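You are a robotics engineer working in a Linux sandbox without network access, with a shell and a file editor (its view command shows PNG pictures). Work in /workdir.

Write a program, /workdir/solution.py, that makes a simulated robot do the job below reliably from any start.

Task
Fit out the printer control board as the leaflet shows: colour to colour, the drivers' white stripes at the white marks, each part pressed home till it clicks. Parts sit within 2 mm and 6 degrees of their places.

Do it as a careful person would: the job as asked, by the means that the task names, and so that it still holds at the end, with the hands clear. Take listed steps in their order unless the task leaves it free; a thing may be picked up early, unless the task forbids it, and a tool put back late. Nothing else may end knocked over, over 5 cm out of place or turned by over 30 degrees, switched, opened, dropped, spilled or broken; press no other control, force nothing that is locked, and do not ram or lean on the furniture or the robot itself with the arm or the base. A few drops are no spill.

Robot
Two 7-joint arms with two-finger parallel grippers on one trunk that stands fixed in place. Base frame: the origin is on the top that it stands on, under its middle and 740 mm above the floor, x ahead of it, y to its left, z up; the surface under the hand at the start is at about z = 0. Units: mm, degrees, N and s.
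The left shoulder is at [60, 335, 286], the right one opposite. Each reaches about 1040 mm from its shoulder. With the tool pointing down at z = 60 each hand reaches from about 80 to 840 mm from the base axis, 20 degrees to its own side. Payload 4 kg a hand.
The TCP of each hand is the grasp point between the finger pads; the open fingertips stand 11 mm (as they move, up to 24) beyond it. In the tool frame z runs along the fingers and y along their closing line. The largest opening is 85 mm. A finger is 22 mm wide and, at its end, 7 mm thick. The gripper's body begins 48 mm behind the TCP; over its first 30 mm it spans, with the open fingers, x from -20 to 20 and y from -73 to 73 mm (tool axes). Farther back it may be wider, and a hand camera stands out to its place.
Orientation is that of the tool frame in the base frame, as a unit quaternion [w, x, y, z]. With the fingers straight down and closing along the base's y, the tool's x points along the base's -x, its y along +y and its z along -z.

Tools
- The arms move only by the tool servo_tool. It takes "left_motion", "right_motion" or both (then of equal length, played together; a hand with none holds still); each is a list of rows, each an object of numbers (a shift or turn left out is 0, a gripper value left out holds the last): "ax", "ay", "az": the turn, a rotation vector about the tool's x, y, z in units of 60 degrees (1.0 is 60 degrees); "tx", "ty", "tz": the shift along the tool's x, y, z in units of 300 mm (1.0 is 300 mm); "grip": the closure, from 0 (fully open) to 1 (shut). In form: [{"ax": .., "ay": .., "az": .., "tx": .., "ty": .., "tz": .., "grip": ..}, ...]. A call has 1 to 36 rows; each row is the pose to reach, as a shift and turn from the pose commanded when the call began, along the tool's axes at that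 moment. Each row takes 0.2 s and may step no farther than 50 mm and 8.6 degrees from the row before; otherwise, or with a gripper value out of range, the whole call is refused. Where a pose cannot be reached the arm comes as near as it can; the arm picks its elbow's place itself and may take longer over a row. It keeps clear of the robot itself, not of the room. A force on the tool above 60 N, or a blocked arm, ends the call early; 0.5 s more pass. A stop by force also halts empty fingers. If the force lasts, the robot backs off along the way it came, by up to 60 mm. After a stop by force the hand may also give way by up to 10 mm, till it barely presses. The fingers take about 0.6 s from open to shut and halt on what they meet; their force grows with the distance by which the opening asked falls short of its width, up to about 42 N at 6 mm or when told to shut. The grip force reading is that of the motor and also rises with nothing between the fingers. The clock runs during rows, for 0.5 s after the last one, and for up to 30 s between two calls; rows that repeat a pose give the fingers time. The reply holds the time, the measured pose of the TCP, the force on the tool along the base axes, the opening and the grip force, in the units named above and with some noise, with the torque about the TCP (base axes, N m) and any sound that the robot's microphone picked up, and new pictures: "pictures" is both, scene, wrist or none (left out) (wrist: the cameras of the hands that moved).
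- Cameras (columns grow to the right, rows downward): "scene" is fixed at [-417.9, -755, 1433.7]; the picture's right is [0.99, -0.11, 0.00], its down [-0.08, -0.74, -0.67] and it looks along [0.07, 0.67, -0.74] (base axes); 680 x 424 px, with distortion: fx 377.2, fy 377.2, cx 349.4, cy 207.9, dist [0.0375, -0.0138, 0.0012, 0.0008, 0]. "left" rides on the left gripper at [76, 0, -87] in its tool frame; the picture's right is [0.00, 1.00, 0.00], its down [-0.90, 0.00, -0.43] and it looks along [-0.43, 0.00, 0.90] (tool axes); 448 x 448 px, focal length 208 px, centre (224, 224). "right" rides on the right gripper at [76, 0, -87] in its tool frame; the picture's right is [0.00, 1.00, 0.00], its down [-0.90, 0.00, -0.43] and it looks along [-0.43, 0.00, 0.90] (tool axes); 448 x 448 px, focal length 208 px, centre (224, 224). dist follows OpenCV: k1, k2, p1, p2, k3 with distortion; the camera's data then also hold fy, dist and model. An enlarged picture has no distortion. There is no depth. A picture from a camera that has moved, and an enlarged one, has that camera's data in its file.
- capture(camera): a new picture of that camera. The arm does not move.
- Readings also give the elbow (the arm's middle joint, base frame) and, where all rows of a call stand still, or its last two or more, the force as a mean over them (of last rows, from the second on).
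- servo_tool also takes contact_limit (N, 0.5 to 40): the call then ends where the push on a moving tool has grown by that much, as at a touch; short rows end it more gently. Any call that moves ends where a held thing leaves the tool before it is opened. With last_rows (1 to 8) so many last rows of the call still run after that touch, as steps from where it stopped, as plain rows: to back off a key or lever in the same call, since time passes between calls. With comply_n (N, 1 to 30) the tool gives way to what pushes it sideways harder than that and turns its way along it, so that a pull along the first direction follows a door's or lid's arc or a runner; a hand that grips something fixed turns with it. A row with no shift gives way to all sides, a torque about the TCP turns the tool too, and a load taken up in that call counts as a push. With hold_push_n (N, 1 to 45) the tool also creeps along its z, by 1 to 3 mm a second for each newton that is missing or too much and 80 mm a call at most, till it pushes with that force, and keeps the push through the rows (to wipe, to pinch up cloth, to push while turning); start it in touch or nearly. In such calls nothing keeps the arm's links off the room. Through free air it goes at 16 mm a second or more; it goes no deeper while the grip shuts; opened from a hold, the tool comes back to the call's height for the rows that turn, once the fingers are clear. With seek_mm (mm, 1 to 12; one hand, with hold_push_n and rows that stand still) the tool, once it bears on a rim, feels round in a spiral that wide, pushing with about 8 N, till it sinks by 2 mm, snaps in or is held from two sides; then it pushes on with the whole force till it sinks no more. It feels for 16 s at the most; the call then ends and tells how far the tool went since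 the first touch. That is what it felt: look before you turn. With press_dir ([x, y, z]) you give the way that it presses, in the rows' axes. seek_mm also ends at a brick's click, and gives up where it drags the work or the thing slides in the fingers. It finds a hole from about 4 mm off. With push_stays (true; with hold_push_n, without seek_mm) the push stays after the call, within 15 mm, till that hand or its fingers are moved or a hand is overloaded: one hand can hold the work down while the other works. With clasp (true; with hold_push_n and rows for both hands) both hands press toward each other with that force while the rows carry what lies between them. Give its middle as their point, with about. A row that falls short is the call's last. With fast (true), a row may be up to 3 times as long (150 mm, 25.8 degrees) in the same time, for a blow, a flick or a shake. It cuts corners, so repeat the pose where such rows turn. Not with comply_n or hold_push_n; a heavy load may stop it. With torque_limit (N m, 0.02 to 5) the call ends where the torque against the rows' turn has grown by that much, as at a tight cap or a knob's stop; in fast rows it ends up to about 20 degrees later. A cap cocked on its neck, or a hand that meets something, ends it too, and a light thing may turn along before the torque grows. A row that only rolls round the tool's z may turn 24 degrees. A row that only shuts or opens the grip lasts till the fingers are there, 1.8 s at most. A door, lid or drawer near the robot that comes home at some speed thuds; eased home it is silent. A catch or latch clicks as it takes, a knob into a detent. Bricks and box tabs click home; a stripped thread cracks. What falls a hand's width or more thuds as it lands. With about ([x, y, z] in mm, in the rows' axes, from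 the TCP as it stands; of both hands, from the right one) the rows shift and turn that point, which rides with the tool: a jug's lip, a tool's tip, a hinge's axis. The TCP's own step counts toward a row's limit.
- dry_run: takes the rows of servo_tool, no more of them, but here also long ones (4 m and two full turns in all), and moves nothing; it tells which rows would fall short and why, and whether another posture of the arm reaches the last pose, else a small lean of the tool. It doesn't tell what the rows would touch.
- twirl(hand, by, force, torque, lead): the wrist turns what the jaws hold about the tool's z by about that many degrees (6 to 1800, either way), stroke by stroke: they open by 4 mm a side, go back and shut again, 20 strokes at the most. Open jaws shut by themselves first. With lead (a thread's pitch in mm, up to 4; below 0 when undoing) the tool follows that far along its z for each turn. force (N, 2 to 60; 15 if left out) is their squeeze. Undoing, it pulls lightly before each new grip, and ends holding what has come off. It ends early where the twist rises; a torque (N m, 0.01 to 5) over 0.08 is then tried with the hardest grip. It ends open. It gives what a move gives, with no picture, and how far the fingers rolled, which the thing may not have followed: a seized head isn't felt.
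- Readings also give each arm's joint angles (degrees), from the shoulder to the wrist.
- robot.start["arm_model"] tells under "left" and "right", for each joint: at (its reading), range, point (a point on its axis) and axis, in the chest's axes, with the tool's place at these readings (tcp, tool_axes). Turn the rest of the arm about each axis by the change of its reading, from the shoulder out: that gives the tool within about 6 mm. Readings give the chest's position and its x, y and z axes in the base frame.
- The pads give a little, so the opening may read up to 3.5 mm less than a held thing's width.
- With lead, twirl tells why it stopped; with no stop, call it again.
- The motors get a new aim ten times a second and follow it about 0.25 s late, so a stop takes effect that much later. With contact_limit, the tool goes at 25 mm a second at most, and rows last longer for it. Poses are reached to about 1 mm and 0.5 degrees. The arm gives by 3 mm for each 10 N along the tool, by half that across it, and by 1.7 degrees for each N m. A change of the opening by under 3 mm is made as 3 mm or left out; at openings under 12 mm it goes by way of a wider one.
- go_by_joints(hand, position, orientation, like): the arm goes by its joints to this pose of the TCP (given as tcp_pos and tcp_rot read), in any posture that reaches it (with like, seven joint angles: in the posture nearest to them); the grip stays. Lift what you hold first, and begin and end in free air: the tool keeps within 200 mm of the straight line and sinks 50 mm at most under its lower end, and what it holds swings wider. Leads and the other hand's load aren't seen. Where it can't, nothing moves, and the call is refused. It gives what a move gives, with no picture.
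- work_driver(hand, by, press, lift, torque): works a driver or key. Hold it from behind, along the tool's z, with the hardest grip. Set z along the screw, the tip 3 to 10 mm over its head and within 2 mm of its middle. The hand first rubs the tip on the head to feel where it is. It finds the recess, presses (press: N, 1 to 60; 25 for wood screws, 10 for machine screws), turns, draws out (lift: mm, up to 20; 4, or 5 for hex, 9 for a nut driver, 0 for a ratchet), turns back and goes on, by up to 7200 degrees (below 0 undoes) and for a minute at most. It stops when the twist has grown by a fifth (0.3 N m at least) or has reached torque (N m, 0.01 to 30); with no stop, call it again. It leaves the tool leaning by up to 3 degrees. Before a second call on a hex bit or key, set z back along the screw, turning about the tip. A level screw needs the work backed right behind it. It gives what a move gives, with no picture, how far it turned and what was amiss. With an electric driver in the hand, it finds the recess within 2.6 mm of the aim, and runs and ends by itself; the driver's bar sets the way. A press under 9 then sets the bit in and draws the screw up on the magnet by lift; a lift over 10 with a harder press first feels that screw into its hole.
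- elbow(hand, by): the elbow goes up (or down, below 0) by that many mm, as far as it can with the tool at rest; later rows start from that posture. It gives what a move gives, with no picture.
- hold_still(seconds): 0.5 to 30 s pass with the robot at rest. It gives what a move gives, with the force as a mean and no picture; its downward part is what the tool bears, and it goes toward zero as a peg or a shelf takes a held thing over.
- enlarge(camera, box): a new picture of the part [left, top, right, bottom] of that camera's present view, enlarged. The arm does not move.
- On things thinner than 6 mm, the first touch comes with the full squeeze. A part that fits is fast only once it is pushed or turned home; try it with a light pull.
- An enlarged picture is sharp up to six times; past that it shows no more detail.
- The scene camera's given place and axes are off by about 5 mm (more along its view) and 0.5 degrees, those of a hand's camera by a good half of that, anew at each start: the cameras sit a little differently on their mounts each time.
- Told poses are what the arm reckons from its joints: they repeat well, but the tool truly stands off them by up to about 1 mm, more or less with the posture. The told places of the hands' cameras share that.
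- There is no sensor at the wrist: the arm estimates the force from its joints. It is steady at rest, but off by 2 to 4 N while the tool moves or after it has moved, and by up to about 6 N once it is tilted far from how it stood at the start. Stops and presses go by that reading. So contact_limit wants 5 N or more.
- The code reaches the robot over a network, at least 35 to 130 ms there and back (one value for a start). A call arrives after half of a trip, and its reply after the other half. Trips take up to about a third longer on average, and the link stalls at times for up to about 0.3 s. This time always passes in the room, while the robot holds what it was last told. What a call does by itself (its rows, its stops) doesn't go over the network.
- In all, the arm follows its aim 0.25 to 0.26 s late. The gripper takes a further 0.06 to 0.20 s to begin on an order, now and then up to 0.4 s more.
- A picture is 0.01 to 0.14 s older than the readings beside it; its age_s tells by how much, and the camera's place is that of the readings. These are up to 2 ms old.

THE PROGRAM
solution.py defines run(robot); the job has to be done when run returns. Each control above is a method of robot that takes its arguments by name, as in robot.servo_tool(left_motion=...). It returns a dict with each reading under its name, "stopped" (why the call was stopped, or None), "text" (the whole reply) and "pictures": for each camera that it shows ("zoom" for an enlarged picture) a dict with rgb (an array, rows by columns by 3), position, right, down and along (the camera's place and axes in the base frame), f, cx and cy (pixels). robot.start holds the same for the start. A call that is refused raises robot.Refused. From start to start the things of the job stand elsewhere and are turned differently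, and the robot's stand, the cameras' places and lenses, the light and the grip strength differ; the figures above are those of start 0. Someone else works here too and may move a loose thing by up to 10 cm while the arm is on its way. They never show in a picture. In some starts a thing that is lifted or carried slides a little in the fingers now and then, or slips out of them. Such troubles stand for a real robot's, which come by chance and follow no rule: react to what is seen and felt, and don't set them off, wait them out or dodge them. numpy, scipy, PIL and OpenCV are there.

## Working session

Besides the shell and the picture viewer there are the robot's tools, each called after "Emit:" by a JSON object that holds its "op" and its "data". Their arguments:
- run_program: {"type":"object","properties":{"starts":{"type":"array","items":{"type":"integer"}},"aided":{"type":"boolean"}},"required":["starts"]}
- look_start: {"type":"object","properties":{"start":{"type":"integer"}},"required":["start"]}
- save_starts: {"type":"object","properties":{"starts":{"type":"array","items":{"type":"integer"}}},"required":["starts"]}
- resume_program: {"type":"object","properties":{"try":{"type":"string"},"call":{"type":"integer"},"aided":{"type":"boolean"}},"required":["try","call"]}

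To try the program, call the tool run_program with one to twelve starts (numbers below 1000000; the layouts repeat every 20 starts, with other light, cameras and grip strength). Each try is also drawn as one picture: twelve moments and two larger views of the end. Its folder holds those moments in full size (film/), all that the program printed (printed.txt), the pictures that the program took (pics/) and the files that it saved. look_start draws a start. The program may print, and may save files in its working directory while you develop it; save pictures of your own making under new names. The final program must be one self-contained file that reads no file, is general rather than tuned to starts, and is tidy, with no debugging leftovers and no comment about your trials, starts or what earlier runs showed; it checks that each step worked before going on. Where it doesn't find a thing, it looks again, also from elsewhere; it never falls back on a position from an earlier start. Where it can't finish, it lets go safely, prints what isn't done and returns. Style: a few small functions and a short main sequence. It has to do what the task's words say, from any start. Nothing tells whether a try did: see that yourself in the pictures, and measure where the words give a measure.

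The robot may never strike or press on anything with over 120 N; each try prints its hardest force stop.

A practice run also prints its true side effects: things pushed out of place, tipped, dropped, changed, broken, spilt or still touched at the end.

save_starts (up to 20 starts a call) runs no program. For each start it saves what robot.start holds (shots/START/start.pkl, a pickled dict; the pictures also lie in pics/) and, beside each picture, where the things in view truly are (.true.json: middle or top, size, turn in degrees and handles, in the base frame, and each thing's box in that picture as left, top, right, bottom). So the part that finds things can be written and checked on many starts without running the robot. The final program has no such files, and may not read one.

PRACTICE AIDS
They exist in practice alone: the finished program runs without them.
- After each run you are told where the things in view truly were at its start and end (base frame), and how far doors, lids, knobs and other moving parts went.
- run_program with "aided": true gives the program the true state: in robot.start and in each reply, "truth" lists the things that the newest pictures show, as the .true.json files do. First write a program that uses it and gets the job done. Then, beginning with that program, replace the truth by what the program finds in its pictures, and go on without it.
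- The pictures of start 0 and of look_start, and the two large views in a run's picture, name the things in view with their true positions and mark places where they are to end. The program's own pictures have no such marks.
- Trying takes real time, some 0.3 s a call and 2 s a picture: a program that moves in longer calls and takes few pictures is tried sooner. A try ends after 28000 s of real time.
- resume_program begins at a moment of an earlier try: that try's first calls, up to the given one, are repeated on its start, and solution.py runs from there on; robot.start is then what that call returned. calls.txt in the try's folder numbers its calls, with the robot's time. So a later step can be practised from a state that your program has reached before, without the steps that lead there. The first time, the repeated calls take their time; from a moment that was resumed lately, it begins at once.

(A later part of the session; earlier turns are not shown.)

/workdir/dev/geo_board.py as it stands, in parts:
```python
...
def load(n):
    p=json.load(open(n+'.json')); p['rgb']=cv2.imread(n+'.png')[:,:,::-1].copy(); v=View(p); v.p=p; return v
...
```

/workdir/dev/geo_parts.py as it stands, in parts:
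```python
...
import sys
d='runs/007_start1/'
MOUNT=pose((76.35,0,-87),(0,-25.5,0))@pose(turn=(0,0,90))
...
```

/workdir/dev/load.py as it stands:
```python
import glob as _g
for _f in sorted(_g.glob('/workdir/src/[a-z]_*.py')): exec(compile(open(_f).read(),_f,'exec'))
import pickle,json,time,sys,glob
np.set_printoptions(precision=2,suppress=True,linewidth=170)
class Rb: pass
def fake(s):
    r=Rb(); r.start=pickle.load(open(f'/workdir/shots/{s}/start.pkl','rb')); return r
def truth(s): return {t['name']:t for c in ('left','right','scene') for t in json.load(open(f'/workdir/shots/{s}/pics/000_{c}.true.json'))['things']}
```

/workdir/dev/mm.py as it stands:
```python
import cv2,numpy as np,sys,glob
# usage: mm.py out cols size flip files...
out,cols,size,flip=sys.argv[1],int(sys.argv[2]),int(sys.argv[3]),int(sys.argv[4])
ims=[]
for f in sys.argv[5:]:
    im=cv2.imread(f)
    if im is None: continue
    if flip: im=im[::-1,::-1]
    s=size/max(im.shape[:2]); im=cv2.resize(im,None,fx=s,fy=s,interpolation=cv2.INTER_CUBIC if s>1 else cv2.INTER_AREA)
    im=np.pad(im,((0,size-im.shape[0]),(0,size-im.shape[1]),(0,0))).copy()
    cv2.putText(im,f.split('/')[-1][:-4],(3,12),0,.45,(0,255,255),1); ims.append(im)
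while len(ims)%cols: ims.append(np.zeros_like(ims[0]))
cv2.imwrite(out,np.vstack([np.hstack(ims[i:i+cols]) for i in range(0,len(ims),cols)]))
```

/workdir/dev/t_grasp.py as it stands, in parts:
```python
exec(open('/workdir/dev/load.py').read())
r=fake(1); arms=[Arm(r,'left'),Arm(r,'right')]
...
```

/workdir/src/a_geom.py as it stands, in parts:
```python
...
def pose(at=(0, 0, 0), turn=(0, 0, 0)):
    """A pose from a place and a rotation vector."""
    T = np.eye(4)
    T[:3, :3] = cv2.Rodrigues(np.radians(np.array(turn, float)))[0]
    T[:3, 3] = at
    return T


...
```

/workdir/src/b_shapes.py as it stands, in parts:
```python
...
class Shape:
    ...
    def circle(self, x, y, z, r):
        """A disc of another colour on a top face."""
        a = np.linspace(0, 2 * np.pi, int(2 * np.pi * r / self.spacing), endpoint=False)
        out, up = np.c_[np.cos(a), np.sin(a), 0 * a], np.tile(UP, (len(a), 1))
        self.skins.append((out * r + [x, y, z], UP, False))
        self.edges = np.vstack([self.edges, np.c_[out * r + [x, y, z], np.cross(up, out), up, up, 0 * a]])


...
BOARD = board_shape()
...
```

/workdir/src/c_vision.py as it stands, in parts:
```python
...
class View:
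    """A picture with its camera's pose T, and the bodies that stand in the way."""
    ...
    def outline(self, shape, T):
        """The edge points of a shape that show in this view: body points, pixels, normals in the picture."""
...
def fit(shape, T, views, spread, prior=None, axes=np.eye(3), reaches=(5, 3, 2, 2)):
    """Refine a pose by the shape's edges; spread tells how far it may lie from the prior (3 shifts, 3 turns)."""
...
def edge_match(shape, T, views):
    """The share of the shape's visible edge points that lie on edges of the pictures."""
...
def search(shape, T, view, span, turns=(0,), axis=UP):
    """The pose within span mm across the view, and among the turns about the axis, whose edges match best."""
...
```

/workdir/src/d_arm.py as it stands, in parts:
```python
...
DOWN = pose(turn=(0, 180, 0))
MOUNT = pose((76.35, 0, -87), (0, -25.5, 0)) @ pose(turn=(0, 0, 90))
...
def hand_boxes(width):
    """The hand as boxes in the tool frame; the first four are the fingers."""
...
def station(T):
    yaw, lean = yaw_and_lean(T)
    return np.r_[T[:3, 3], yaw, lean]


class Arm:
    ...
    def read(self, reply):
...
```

Emit:
{"op": "run_program", "data": {"starts": [1]}}

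```text
start 1: the program ran to its end; ended at 201 s after 172 calls; force stops 0; side effects: none; picture: runs/010_start1/film.png
truly, at the start (base frame, mm): printer control board middle [302.0, -173.0, 25.0], turned -85.0 degrees; red stepper driver middle [233.0, 95.0, 13.0], turned -90.0 degrees; green stepper driver middle [233.0, 15.0, 13.0], turned -90.0 degrees; blue stepper driver middle [283.0, 95.0, 13.0], turned -90.0 degrees; yellow stepper driver middle [283.0, 15.0, 13.0], turned -90.0 degrees; red heat sink middle [375.0, 126.0, 14.0], turned 162.0 degrees; green heat sink middle [320.0, 62.0, 14.0], turned -153.0 degrees; blue heat sink middle [395.0, 55.0, 14.0], turned -164.0 degrees; yellow heat sink middle [353.0, 76.0, 14.0], turned -82.0 degrees; red fuse middle [200.0, -393.0, 11.0], turned -179.0 degrees; blue fuse middle [238.0, -455.0, 19.0], turned -90.0 degrees; green terminal block middle [201.0, -319.0, 15.0], turned -35.0 degrees; orange terminal block middle [254.0, -314.0, 15.0], turned -107.0 degrees; radio module middle [290.0, -435.0, 17.0], turned -90.0 degrees; fan bridge middle [368.0, -395.0, 14.0], turned -90.0 degrees; control board leaflet middle [553.0, -125.0, 133.0], turned -86.0 degrees
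truly, at the end (base frame, mm): printer control board middle [302.0, -173.0, 25.0], turned -85.0 degrees; red stepper driver middle [233.0, 95.0, 13.0], turned -90.0 degrees; green stepper driver middle [329.0, -156.0, 22.0], turned -85.0 degrees; blue stepper driver middle [283.0, 95.0, 13.0], turned -90.0 degrees; yellow stepper driver middle [283.0, 15.0, 13.0], turned -90.0 degrees; red heat sink middle [375.0, 126.0, 14.0], turned 162.0 degrees; green heat sink middle [327.0, -157.0, 35.0], turned 5.0 degrees; blue heat sink middle [395.0, 55.0, 14.0], turned -164.0 degrees; yellow heat sink middle [353.0, 76.0, 14.0], turned -82.0 degrees; red fuse middle [273.0, -179.0, 26.0], turned 95.0 degrees; blue fuse middle [275.0, -205.0, 26.0], turned -85.0 degrees; green terminal block middle [201.0, -319.0, 15.0], turned -35.0 degrees; orange terminal block middle [254.0, -314.0, 15.0], turned -107.0 degrees; radio module middle [290.0, -435.0, 17.0], turned -90.0 degrees; fan bridge middle [368.0, -395.0, 14.0], turned -90.0 degrees; driver parts board middle [308.0, 55.0, 8.0], turned -90.0 degrees
g as the tool got"}
   at [ 0.42  0.09  3.94 -0.28 -0.15  0.08 -0.  ]
    push 15 t 177.7 F [ 0.3 -1.5 13.6] w 4.8 37.3 stopped None {"right joints allow a turn about the tool's z of": [130.0, -280.0]}
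   at [ 0.45  0.42  2.16 -0.17 -0.26  0.1   0.  ]
    push 30 t 179.4 F [-0.8 -2.2 29.3] w 4.8 37.1 stopped None {"right joints allow a turn about the tool's z of": [130.0, -280.0], 'heard': 'snap'}
   at [ 0.33  0.4   0.49 -0.15 -0.49 -0.   -0.  ]
    push 42 t 181.0 F [-0.9 -2.8 42.4] w 4.8 37.0 stopped None {"right joints allow a turn about the tool's z of": [130.0, -280.0]}
   at [ 0.4   0.3  -0.31 -0.03 -0.5  -0.1  -0.  ]
-204.0, 52.6]
right_tcp_rot: [0.014, 0.99, 0.043, -0.136]
right_wrist_force: [-0.9, -2.8, 42.4]
right_mean force: [-1.42, -2.73, 40.2]
right_wrist_torque: [0.06, 0.38, 0.09]
right_grip_width: 4.8
right_grip_force: 37.0
right_joint angles: [164.1, -44.5, 126.8, 128.6, 40.7, 45.6, -62.6]
right_elbow: [343.9, -395.0, 590.1]
right joints allow a turn about the tool's z of: [130.0, -280.0]
chest position: [-0.1, 0.0, 285.7]
chest axes: [[1.0, 0.0, 0.0004], [0.0, 1.0, -0.0003], [-0.0004, 0.0003, 1.0]]
   pushed shift [-0.59 -0.07 -0.31] [-0.   -0.44 -0.25] match 0.41
   at [ 0.33 -0.24  0.14  0.23 -0.91 -0.06  0.  ]
    open t 182.9 F [ 1.7 -0.5  0.4] w 9.9 0.0 stopped None {"right joints allow a turn about the tool's z of": [130.0, -280.0]}
PLAY FAILED right [ 281.   -204.     82.6  -175.03    0.93  -15.68    0.  ] [ 280.3  -204.4    69.   -175.15    0.63  -14.97    0.  ] [161.7 -42.1 123.6 128.9  38.5  47.1 -61.4] 042, -0.13] | right_wrist_force: [1.0, -2.9, 0.4] | right_wrist_torque: [0.43, 0.07, -0.09] | right_grip_width: 9.9 | right_grip_force: 0.0 | right_joint angles: [161.7, -42.1, 123.6, 128.9, 38.5, 47.1, -61.4] | right_elbow: [329.1, -403.2, 601.9] | right joints allow a turn about the tool's z of: [130.0, -290.0] | chest position: [-0.0, -0.1, 285.7] | chest axes: [[1.0, 0.0, 0.0], [0.0, 1.0, 0.0], [0.0, 0.0, 1.0]]
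    up t 184.1 F [ 1.  -2.9  0.4] w 9.9 0.0 stopped None {"right joints allow a turn about the tool's z of": [130.0, -290.0]}
   aim [0. 0. 0.]
green terminal block no grasp
== orange terminal block left 0 [-5.   0.  34.8] [ 234.99 -308.19   33.04  -17.      0.    -50.      0.  ] [ 287.45 -145.45   46.29    4.85    0.01   40.01   -0.  ]
POSTURE left [-82.5   5.6 -32.1  93.5   3.   81.6  -4.9] [ 77.5  24.9   0.6  83.2  -0.2  71.6 -77. ] [ 203.88 -313.8    80.23 -180.      0.     15.     -0.  ]
the left arm finds no way
```

```bash
cd /workdir && grep -v '^right_\|^left_\|^chest\|^right joints\|^left joints' runs/010_start1/printed.txt | sed -E "s/\"(left|right) joints allow a turn about the tool's z of\": \[[^]]*\]//" | cut -c1-260
```

```text
calib right [ 318.96 -177.54  139.6   -15.      0.     -0.      0.  ] 0.38973424567735215 [ 303.75 -173.71    1.86  -85.04    1.12    0.39   -0.  ]
calib right [ 317.21 -181.78  139.6   -30.      0.     -0.      0.  ] 0.40081307830086843 [ 303.33 -173.97    2.1   -85.29    1.25   -0.15    0.  ]
calib right [ 302.   -155.44  139.6    90.      0.     -0.     -0.  ] 0.41920707200495666 [ 304.73 -172.43    2.45  -85.31    1.74    0.1     0.  ]
calib right [ 289.58 -185.42  139.6  -135.     -0.     -0.     -0.  ] 0.4970290064757471 [ 302.75 -172.79    4.45  -85.29    0.14   -0.92    0.  ]
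calib right [ 285.04 -168.46  139.6   165.     -0.     -0.      0.  ] 0.3968762760394162 [ 301.03 -172.68    1.34  -85.21   -1.96   -0.13    0.  ]
calib right [ 286.79 -164.22  139.6   150.      0.     -0.      0.  ] 0.39206997310138475 [ 301.92 -172.78    2.88  -84.85   -0.66   -0.61    0.  ]
hand eye [-0.14 -0.52  2.81  0.28  0.27  0.11  0.17  0.57  0.06  0.19 -0.    0.01] 2.4918004853216793
calib left [ 294.51 -188.12  139.66 -120.     -0.     -0.     -0.  ] 0.8219374756899859 [ 301.47 -173.42   -0.36  -85.32   -0.23   -0.13   -0.  ]
calib left [ 290.87 -160.5   139.66  135.     -0.     -0.      0.  ] 0.8044027779328191 [ 301.74 -172.29   -0.43  -85.31   -0.07    0.34    0.  ]
calib left [ 320.25 -177.46  139.66  -15.      0.     -0.      0.  ] 0.8264751788825113 [ 302.7  -173.53   -0.29  -85.33    0.19   -0.2    -0.  ]
calib left [ 312.07 -157.71  139.66   60.     -0.     -0.      0.  ] 0.8032600884885877 [ 302.86 -172.46   -0.17  -85.34    0.26    0.16    0.  ]
hand eye [-0.13  0.4  -0.41  0.23  0.11  0.05  0.47 -0.8  -0.02  0.    0.01  0.01] 0.19993045143692356
== green driver left 1 [ 0.    0.   30.96] [233.    15.    38.96  90.     0.    -0.    -0.  ] [ 328.87 -156.76   48.     94.68   -0.     -0.01    0.  ]
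pre [ 0.02 -0.3  -0.06  0.2  -0.    0.   -0.  ] 0.8310411586926901
    down t 65.3 F [ 0.8 -1.2 -0.3] w 30.8 0.0 stopped None {}
   off [-0.31 -0.48  0.19]
    grip t 66.5 F [ 0.8 -1.2 -0.1] w 20.4 39.8 stopped None {}
   closed shift [-0.05  0.17 -0.04] [-0.    0.2  -0.18] match 0.74
    lift t 68.0 F [-0.8 -1.6 -1.7] w 20.4 39.8 stopped None {}
   lifted shift [0.01 0.   0.  ] [ 0.1   0.5  -0.08] match 0.71
    hover t 70.7 F [-0.3 -0.7 -0.3] w 20.4 39.9 stopped None {}
   hover shift [ 0.16  0.   -0.32] [-0.04 -0.82  0.07] match 0.45
   board [-0.13 -0.39  0.18] [ 0.01  0.   -0.03] 0.7832512792988108
   over [-0.16 -0.81  7.28  0.11 -0.26  0.29 -0.  ]
    in t 73.8 F [-1.3  1.3  5.3] w 20.4 40.0 stopped None {}
   at [ 0.22 -0.23  1.38 -0.05  0.31  0.18 -0.  ]
    push 15 t 75.5 F [-2.6  4.6 14.3] w 20.4 39.9 stopped None {}
   at [ 0.23 -0.13  1.18 -0.05  0.31  0.18 -0.  ]
    push 30 t 77.1 F [-4.6  9.9 30. ] w 20.4 39.5 stopped None {, 'heard': 'snap'}
   at [-0.26  0.01  0.18 -0.05  0.31  0.18 -0.  ]
    push 42 t 78.7 F [-6.3 13.7 41. ] w 20.4 40.6 stopped None {}
   at [-0.11  0.03 -0.22 -0.05  0.55  0.26 -0.  ]
2, -605.1, 350.7]
   pushed shift [-0.05  0.02 -0.6 ] [-0.29 -0.1   0.43] match 0.37
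   at [-0.14  0.    0.37 -0.37  0.29  0.3  -0.  ]
    open t 80.8 F [ 0.  -1.8 -0.1] w 25.2 0.1 stopped None {}
PLAY FAILED left [ 328.7  -157.4    77.5    94.62   -0.32    0.01    0.  ] [ 328.5  -157.7    53.4    94.62    0.01    0.16    0.  ] [ 39.1  56.7 -42.9  80.4  41.5  59.   -5. ] 0.459, 0.003] | right_wrist_force: [1.2, -1.1, -0.4] | right_wrist_torque: [0.18, 0
    up t 82.0 F [-0.7 -0.9  0.1] w 25.2 0.1 stopped None {}
   aim [0. 0. 0.]
== green heatsink left 1 [ 0.    0.   27.18] [ 320.     62.     35.18 -153.     -0.     -0.      0.  ] [ 326.74 -157.32   54.5     4.65    0.02    0.     -0.  ]
pre [-0.03  0.11 -0.03 -0.19 -0.    0.   -0.  ] 0.704080291320442
    down t 89.9 F [-0.2 -0.8  0.6] w 22.4 0.2 stopped None {}
   off [0.23 0.19 0.45]
    grip t 90.9 F [-0.1 -0.9  0.8] w 12.7 39.5 stopped None {}
   closed shift [-0.53  0.19  0.41] [-0.03 -0.06  0.3 ] match 0.65
    lift t 92.4 F [ 0.6 -0.8 -3.8] w 12.7 39.7 stopped None {}
   lifted shift [-0.21 -0.01  0.33] [0.12 0.38 0.17] match 0.62
    hover t 100.0 F [-2.1 -0.4 -0.3] w 12.7 39.4 stopped None {}
   hover shift [ 0.31 -0.   -0.44] [ 0.   -0.17 -0.13] match 0.51
   board [-0.17  0.71 -0.1 ] [-0.   -0.    0.09] 0.8044592679877975
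   over [ 0.71 -0.17  1.95  0.17 -0.25 -0.19  0.  ]
    in t 102.5 F [-0.3 -0.8  4.7] w 12.7 39.4 stopped None {}
   at [ 0.5  -0.26  0.85  0.17 -0.25 -0.19  0.  ]
    push 15 t 104.2 F [-1.2  2.2 14.5] w 12.7 39.6 stopped None {}
   at [ 0.72 -0.77  0.76  0.17 -0.26 -0.3  -0.  ]
    push 30 t 105.8 F [-1.1  5.5 28.7] w 12.7 39.9 stopped None {}
   at [ 1.17 -0.87 -1.04  0.06 -0.38 -0.41 -0.  ]
    push 42 t 107.4 F [-2.8 11.3 43.4] w 12.7 39.3 stopped None {, 'heard': 'snap'}
   at [ 1.26 -0.4  -4.64  0.17 -0.04 -0.54  0.  ]
0.7]
heard: snap
   pushed shift [-0.72  0.11 -1.04] [ 0.17  0.73 -0.01] match 0.42
   at [ 1.89 -0.32 -3.59  0.23 -0.24  0.2  -0.  ]
    open t 109.7 F [ 0.6 -1.1 -1.6] w 17.6 0.0 stopped None {, 'heard': 'pop'}
PLAY FAILED left [ 326.3  -156.8    81.9     4.81    0.09   -0.58   -0.  ] [ 326.   -156.9    57.1     4.93    0.11   -0.12    0.  ] [ 32.8  64.4 -61.2  80.1  57.7  69.4  74.9] 0.459, 0.003] | right_wrist_force: [0.6, -0.9, -0.2] | right_wrist_torque: [0.01, 0
    up t 111.1 F [-0.4 -1.1 -1.6] w 17.6 0.0 stopped None {}
   aim [0. 0. 0.]
== red fuse right 1 [-3.77  0.   34.33] [ 215.45 -392.46   34.38 -178.     -0.    -40.     -0.  ] [ 270.28 -155.38   41.58   94.74   -0.     49.99    0.  ]
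look [-0.44 -1.02  0.11 -0.   -2.18  0.    0.  ] 0.6107538928622839
pre [-0.74  0.54  1.04  0.    0.02  0.01 -0.  ] 0.7540754712423435
    down t 134.2 F [-0.3 -0.7  2. ] w 28.8 0.1 stopped None {}
   off [-0.15  0.53 -2.16]
    grip t 135.4 F [-0.3 -0.8  2.3] w 18.8 39.9 stopped None {}
   closed shift [-1.02 -0.42  0.64] [-0.04 -0.83 -0.33] match 0.86
    lift t 136.8 F [-0.3 -0.5  2.3] w 18.8 39.9 stopped None {}
   lifted shift [-0.14  0.04  0.22] [-0.2  -0.02 -0.  ] match 0.88
    hover t 143.9 F [0.8 2.  0.9] w 18.8 39.8 stopped None {}
   hover shift [-0.22  0.05  0.34] [-0.15 -0.61 -0.23] match 0.79
   board [0.46 1.09 0.11] [-0.01  0.    0.05] 0.3917847485912381
   over [ 0.65  0.66  8.29 -0.08  0.26 -0.06 -0.  ]
    in t 146.8 F [-0.4 -0.1  1.9] w 18.8 39.3 stopped stopped in row 5 (right hand): the force on the tool changed by as much as was asked; the commanded pose now lies on the row's line, as far along as the tool got {, 'stopped in row 5 (right hand)': "the for
   at [ 0.65  0.56  5.29 -0.08  0.26 -0.06 -0.  ]
    push 15 t 148.5 F [-0.7  0.7 14.8] w 18.8 39.3 stopped None {}
   at [ 0.74  0.35  4.46 -0.15  0.27 -0.75 -0.  ]
    push 30 t 150.1 F [-0.7  3.6 27.5] w 18.8 40.2 stopped None {, 'heard': 'snap'}
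   at [ 0.38  0.49 -0.26 -0.16  0.24 -1.47  0.  ]
    push 42 t 151.7 F [ 0.1 -1.2 37.7] w 18.8 39.5 stopped None {}
   at [ 0.5   0.23 -4.16 -0.43 -0.52 -1.47 -0.  ]
0, -155.8, 38.1]
   pushed shift [ 1.69  0.14 -1.24] [ 0.04 -3.15  0.18] match 0.70
   at [ 0.01  0.19 -2.07 -0.36 -0.3   1.68  0.  ]
    open t 154.0 F [0.  3.1 2.3] w 23.9 0.1 stopped None {}
PLAY FAILED right [ 271.1  -155.1    68.5    94.34   -0.1    52.7    -0.  ] [ 270.4  -155.4    53.4    94.05   -0.95   51.45   -0.  ] [  85.6   57.    31.   105.3    3.7   65.9 -145.7] , -0.614, 0.323] | right_wrist_force: [-1.5, 0.9, -0.8] | right_wrist_torqu
    up t 155.4 F [-1.5  0.9 -0.8] w 23.9 0.0 stopped None {}
   aim [0. 0. 0.]
== blue fuse right 0 [ 3.3  -0.   35.97] [ 244.12 -455.     45.6  -180.      0.    -15.     -0.  ] [ 280.98 -203.48   52.32 -175.21   -0.01  -15.     -0.  ]
pre [-0.51  0.08  0.67  0.61 -0.    0.    0.  ] 0.7471282531207553
    down t 166.2 F [ 0.2 -1.9 -0.8] w 14.8 0.0 stopped None {}
   off [-0.2  -1.18  0.23]
    grip t 167.5 F [ 0.4 -2.  -0.7] w 5.2 37.2 stopped None {}
   closed shift [-1.02  0.22 -0.47] [0.23 0.24 0.16] match 0.61
    lift t 168.9 F [ 0.  -1.9  0.8] w 5.2 37.1 stopped None {}
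   lifted shift [ 0.05 -0.12 -0.03] [ 0.05 -0.04  0.29] match 0.50
    hover t 173.0 F [ 0.2 -1.9  1.1] w 5.2 37.0 stopped None {}
   hover shift [ 0.05  0.06 -0.03] [ 0.1 -0.2 -0.3] match 0.32
   board [-1.   -0.82  1.19] [-0.    0.    0.06] 0.35792593023017233
   over [ 0.44  0.29  8.14 -0.28 -0.15  0.08 -0.  ]
    in t 176.1 F [ 0.8 -0.4 -0.5] w 4.8 37.5 stopped stopped in row 5 (right hand): the force on the tool changed by as much as was asked; the commanded pose now lies on the row's line, as far along as the tool got {, 'stopped in row 5 (right hand)': "the forc
   at [ 0.42  0.09  3.94 -0.28 -0.15  0.08 -0.  ]
    push 15 t 177.7 F [ 0.3 -1.5 13.6] w 4.8 37.3 stopped None {}
   at [ 0.45  0.42  2.16 -0.17 -0.26  0.1   0.  ]
    push 30 t 179.4 F [-0.8 -2.2 29.3] w 4.8 37.1 stopped None {, 'heard': 'snap'}
   at [ 0.33  0.4   0.49 -0.15 -0.49 -0.   -0.  ]
    push 42 t 181.0 F [-0.9 -2.8 42.4] w 4.8 37.0 stopped None {}
   at [ 0.4   0.3  -0.31 -0.03 -0.5  -0.1  -0.  ]
-204.0, 52.6]
   pushed shift [-0.59 -0.07 -0.31] [-0.   -0.44 -0.25] match 0.41
   at [ 0.33 -0.24  0.14  0.23 -0.91 -0.06  0.  ]
    open t 182.9 F [ 1.7 -0.5  0.4] w 9.9 0.0 stopped None {}
PLAY FAILED right [ 281.   -204.     82.6  -175.03    0.93  -15.68    0.  ] [ 280.3  -204.4    69.   -175.15    0.63  -14.97    0.  ] [161.7 -42.1 123.6 128.9  38.5  47.1 -61.4] 042, -0.13] | right_wrist_force: [1.0, -2.9, 0.4] | right_wrist_torque: [0.43, 0.0
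    up t 184.1 F [ 1.  -2.9  0.4] w 9.9 0.0 stopped None {}
   aim [0. 0. 0.]
green terminal block no grasp
== orange terminal block left 0 [-5.   0.  34.8] [ 234.99 -308.19   33.04  -17.      0.    -50.      0.  ] [ 287.45 -145.45   46.29    4.85    0.01   40.01   -0.  ]
POSTURE left [-82.5   5.6 -32.1  93.5   3.   81.6  -4.9] [ 77.5  24.9   0.6  83.2  -0.2  71.6 -77. ] [ 203.88 -313.8    80.23 -180.      0.     15.     -0.  ]
the left arm finds no way
```

```bash
cd /workdir && python3 dev/mm.py dev/m.png 5 400 0 runs/010_start1/*.jpg
```

```text
(no output)
```

View /workdir/dev/m.png

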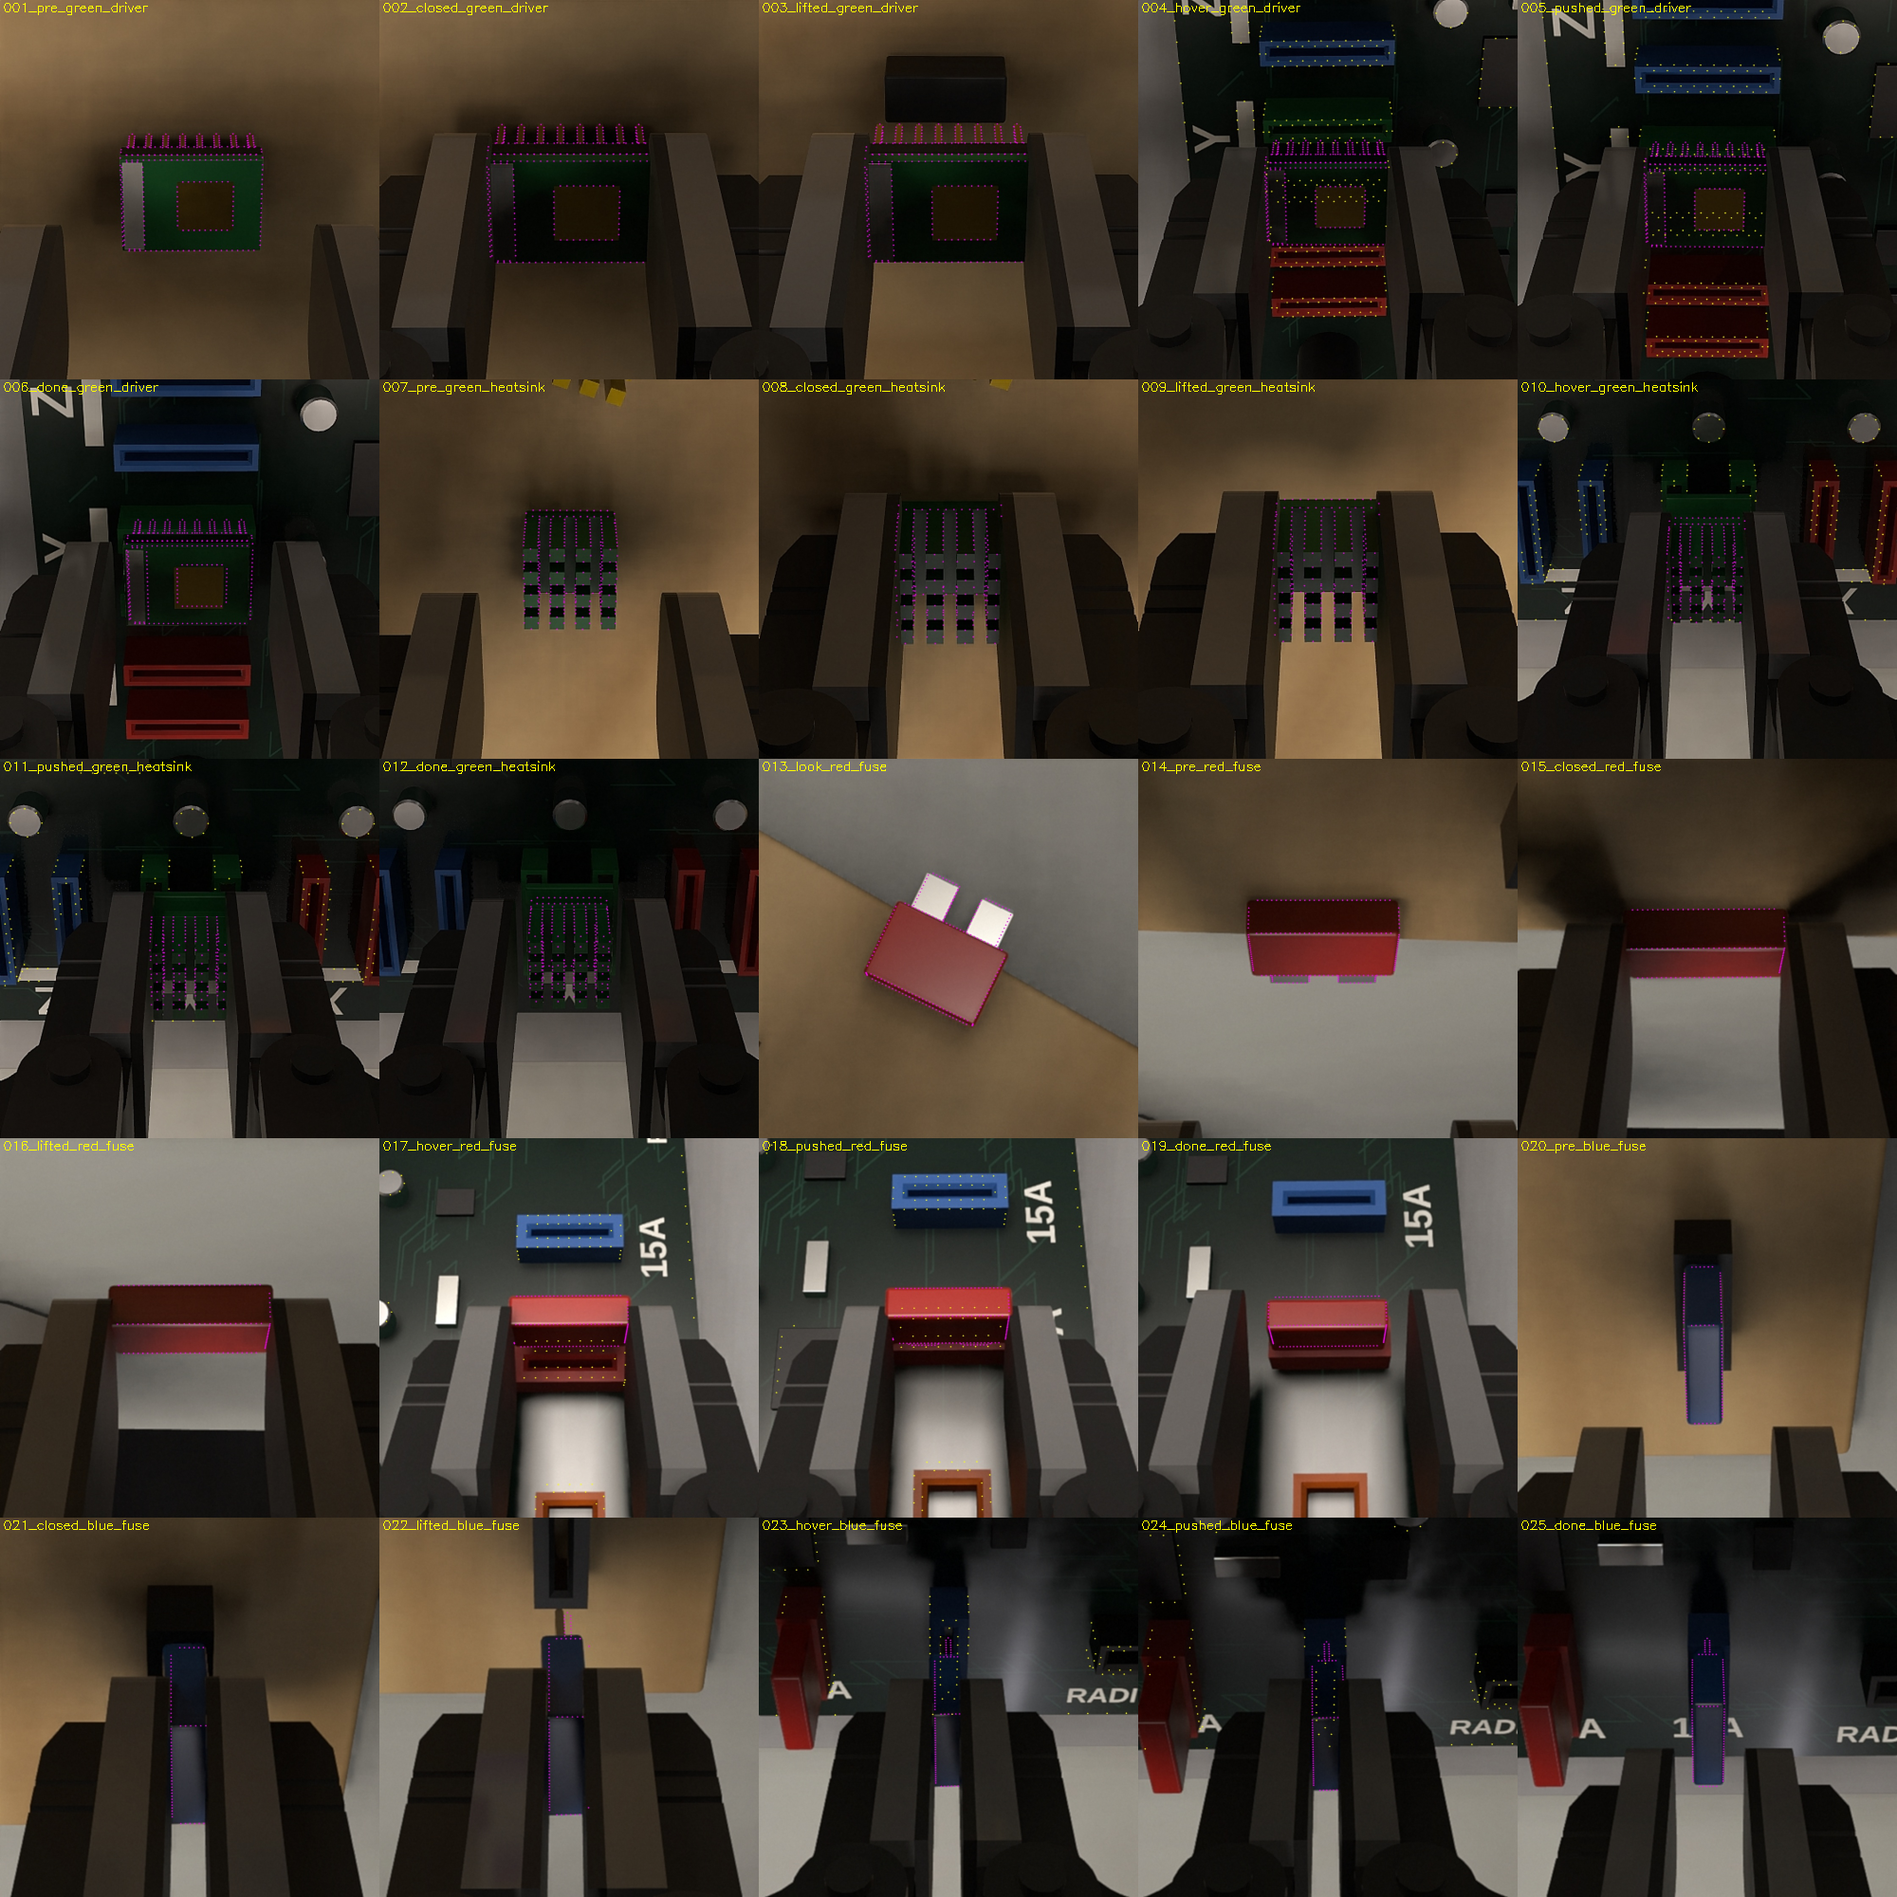

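```bash
cd /workdir && ls runs/010_start1/pics | head -20; cat runs/010_start1/pics/$(ls runs/010_start1/pics | grep json | sed -n 4p); cat >> dev/load.py <<'EOF'
def overlay(v,*things,scale=2):
    im=cv2.resize(np.ascontiguousarray(v.rgb[:,:,::-1]),None,fx=scale,fy=scale,interpolation=cv2.INTER_CUBIC)
    for (s,T),c in zip(things,[(255,0,255),(0,255,255),(255,255,0)]*9):
        for u in v.outline(s,T)[1]: cv2.circle(im,tuple(np.round(((u+.5)*scale-.5)*16).astype(int)),16,c,-1,cv2.LINE_AA,4)
    return im
def old(name,X=np.eye(4)):
    p=json.load(open(name+'.json')); p['rgb']=cv2.imread(name+'.png')[:,:,::-1]
    t=np.array(p['tool']); t[:3,:3]=Rotation.from_matrix(np.array([p[k] for k in('right','down','along')]).T).as_matrix()@MOUNT[:3,:3].T
    v=View(p,t@MOUNT@X,np.ones(3),[(hand_boxes(p['width'])[:9],t)]); v.tool=t; return v
def pk(name,white=np.ones(3)):
    d=pickle.load(open(name,'rb')); v=View(dict(rgb=d['rgb'],f=d['f'],cx=d['c'][0]+.5,cy=d['c'][1]+.5),d['T'],d.get('white',white),d['blockers']); v.things=d['things']; return v
EOF
cat > dev/t1.py <<'EOF'
exec(open('/workdir/dev/load.py').read())
B0=pose((302,-173,0),(0,0,-85)); ims=[]
for n in ('Rb0','Rb2','Rb3','Lb0'):
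    v=old('runs/007_start1/'+n)
    B=search(BOARD,B0,v,15,np.arange(-6,6.1,1.5)); print(station(B@DOWN),edge_match(BOARD,B,[v]))
    for k in range(3):
        B=fit(BOARD,B,[v],(5,5,5,2,2,2),reaches=(4,3,2,2,2)); print('  ',station(B@DOWN),edge_match(BOARD,B,[v]))
    ims.append(overlay(v,(BOARD,B)))
cv2.imwrite('dev/m.png',np.vstack([np.hstack(ims[:2]),np.hstack(ims[2:])]))
EOF
python3 dev/t1.py
```

```text
000_left.json
000_left.png
000_right.json
000_right.png
000_scene.json
000_scene.png
010_zoom.json
010_zoom.png
013_zoom.json
013_zoom.png
017_zoom.json
017_zoom.png
021_zoom.json
021_zoom.png
024_zoom.json
024_zoom.png
028_zoom.json
028_zoom.png
035_zoom.json
035_zoom.png
{"position": [244.9, -158.1, 226.3], "right": [0.2519, 0.9678, -0.0034], "down": [0.8753, -0.2263, 0.4275], "along": [0.413, -0.1105, -0.904], "f": 478.2, "cx": 221.6, "cy": 307.2, "age_s": 0.034}[ 304.89 -173.42    0.54  -85.     -0.     -0.      0.  ] 0.3413465587553447
   [ 305.33 -173.48    0.98  -85.08    1.49    0.66   -0.  ] 0.3980394742850802
   [ 305.37 -173.53    0.99  -85.13    2.49    0.52    0.  ] 0.4001672383200452
   [ 305.25 -173.78    1.64  -85.27    3.04    0.2     0.  ] 0.41196953322341423
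[ 302.83 -173.75    0.36  -85.     -0.     -0.      0.  ] 0.3260912184109035
   [ 302.94 -173.29    1.52  -85.3     0.77   -0.18   -0.  ] 0.36285548434351256
   [ 302.78 -173.45    2.47  -85.56    1.44   -1.21   -0.  ] 0.43376790451863384
   [ 302.49 -173.29    3.6   -85.79    1.36   -1.9     0.  ] 0.46463490533281204
[ 300.51 -172.18    0.71  -85.     -0.     -0.      0.  ] 0.3483352434081891
   [ 300.65 -172.41    1.4   -84.99   -0.85   -0.39   -0.  ] 0.3798652172388116
   [ 300.85 -172.38    1.63  -84.99   -1.33   -0.31   -0.  ] 0.3940998736894355
   [ 301.09 -172.45    1.87  -84.95   -1.6    -0.55   -0.  ] 0.3976883505338084
[ 302.41 -173.42    0.08  -85.     -0.     -0.      0.  ] 0.664976285131199
   [ 302.71 -173.46   -0.46  -85.26    0.27   -0.15    0.  ] 0.8281790013586947
   [ 302.71 -173.46   -0.46  -85.26    0.27   -0.15   -0.  ] 0.8292235199330725
   [ 302.71 -173.46   -0.46  -85.26    0.27   -0.16    0.  ] 0.8292409000410992
```

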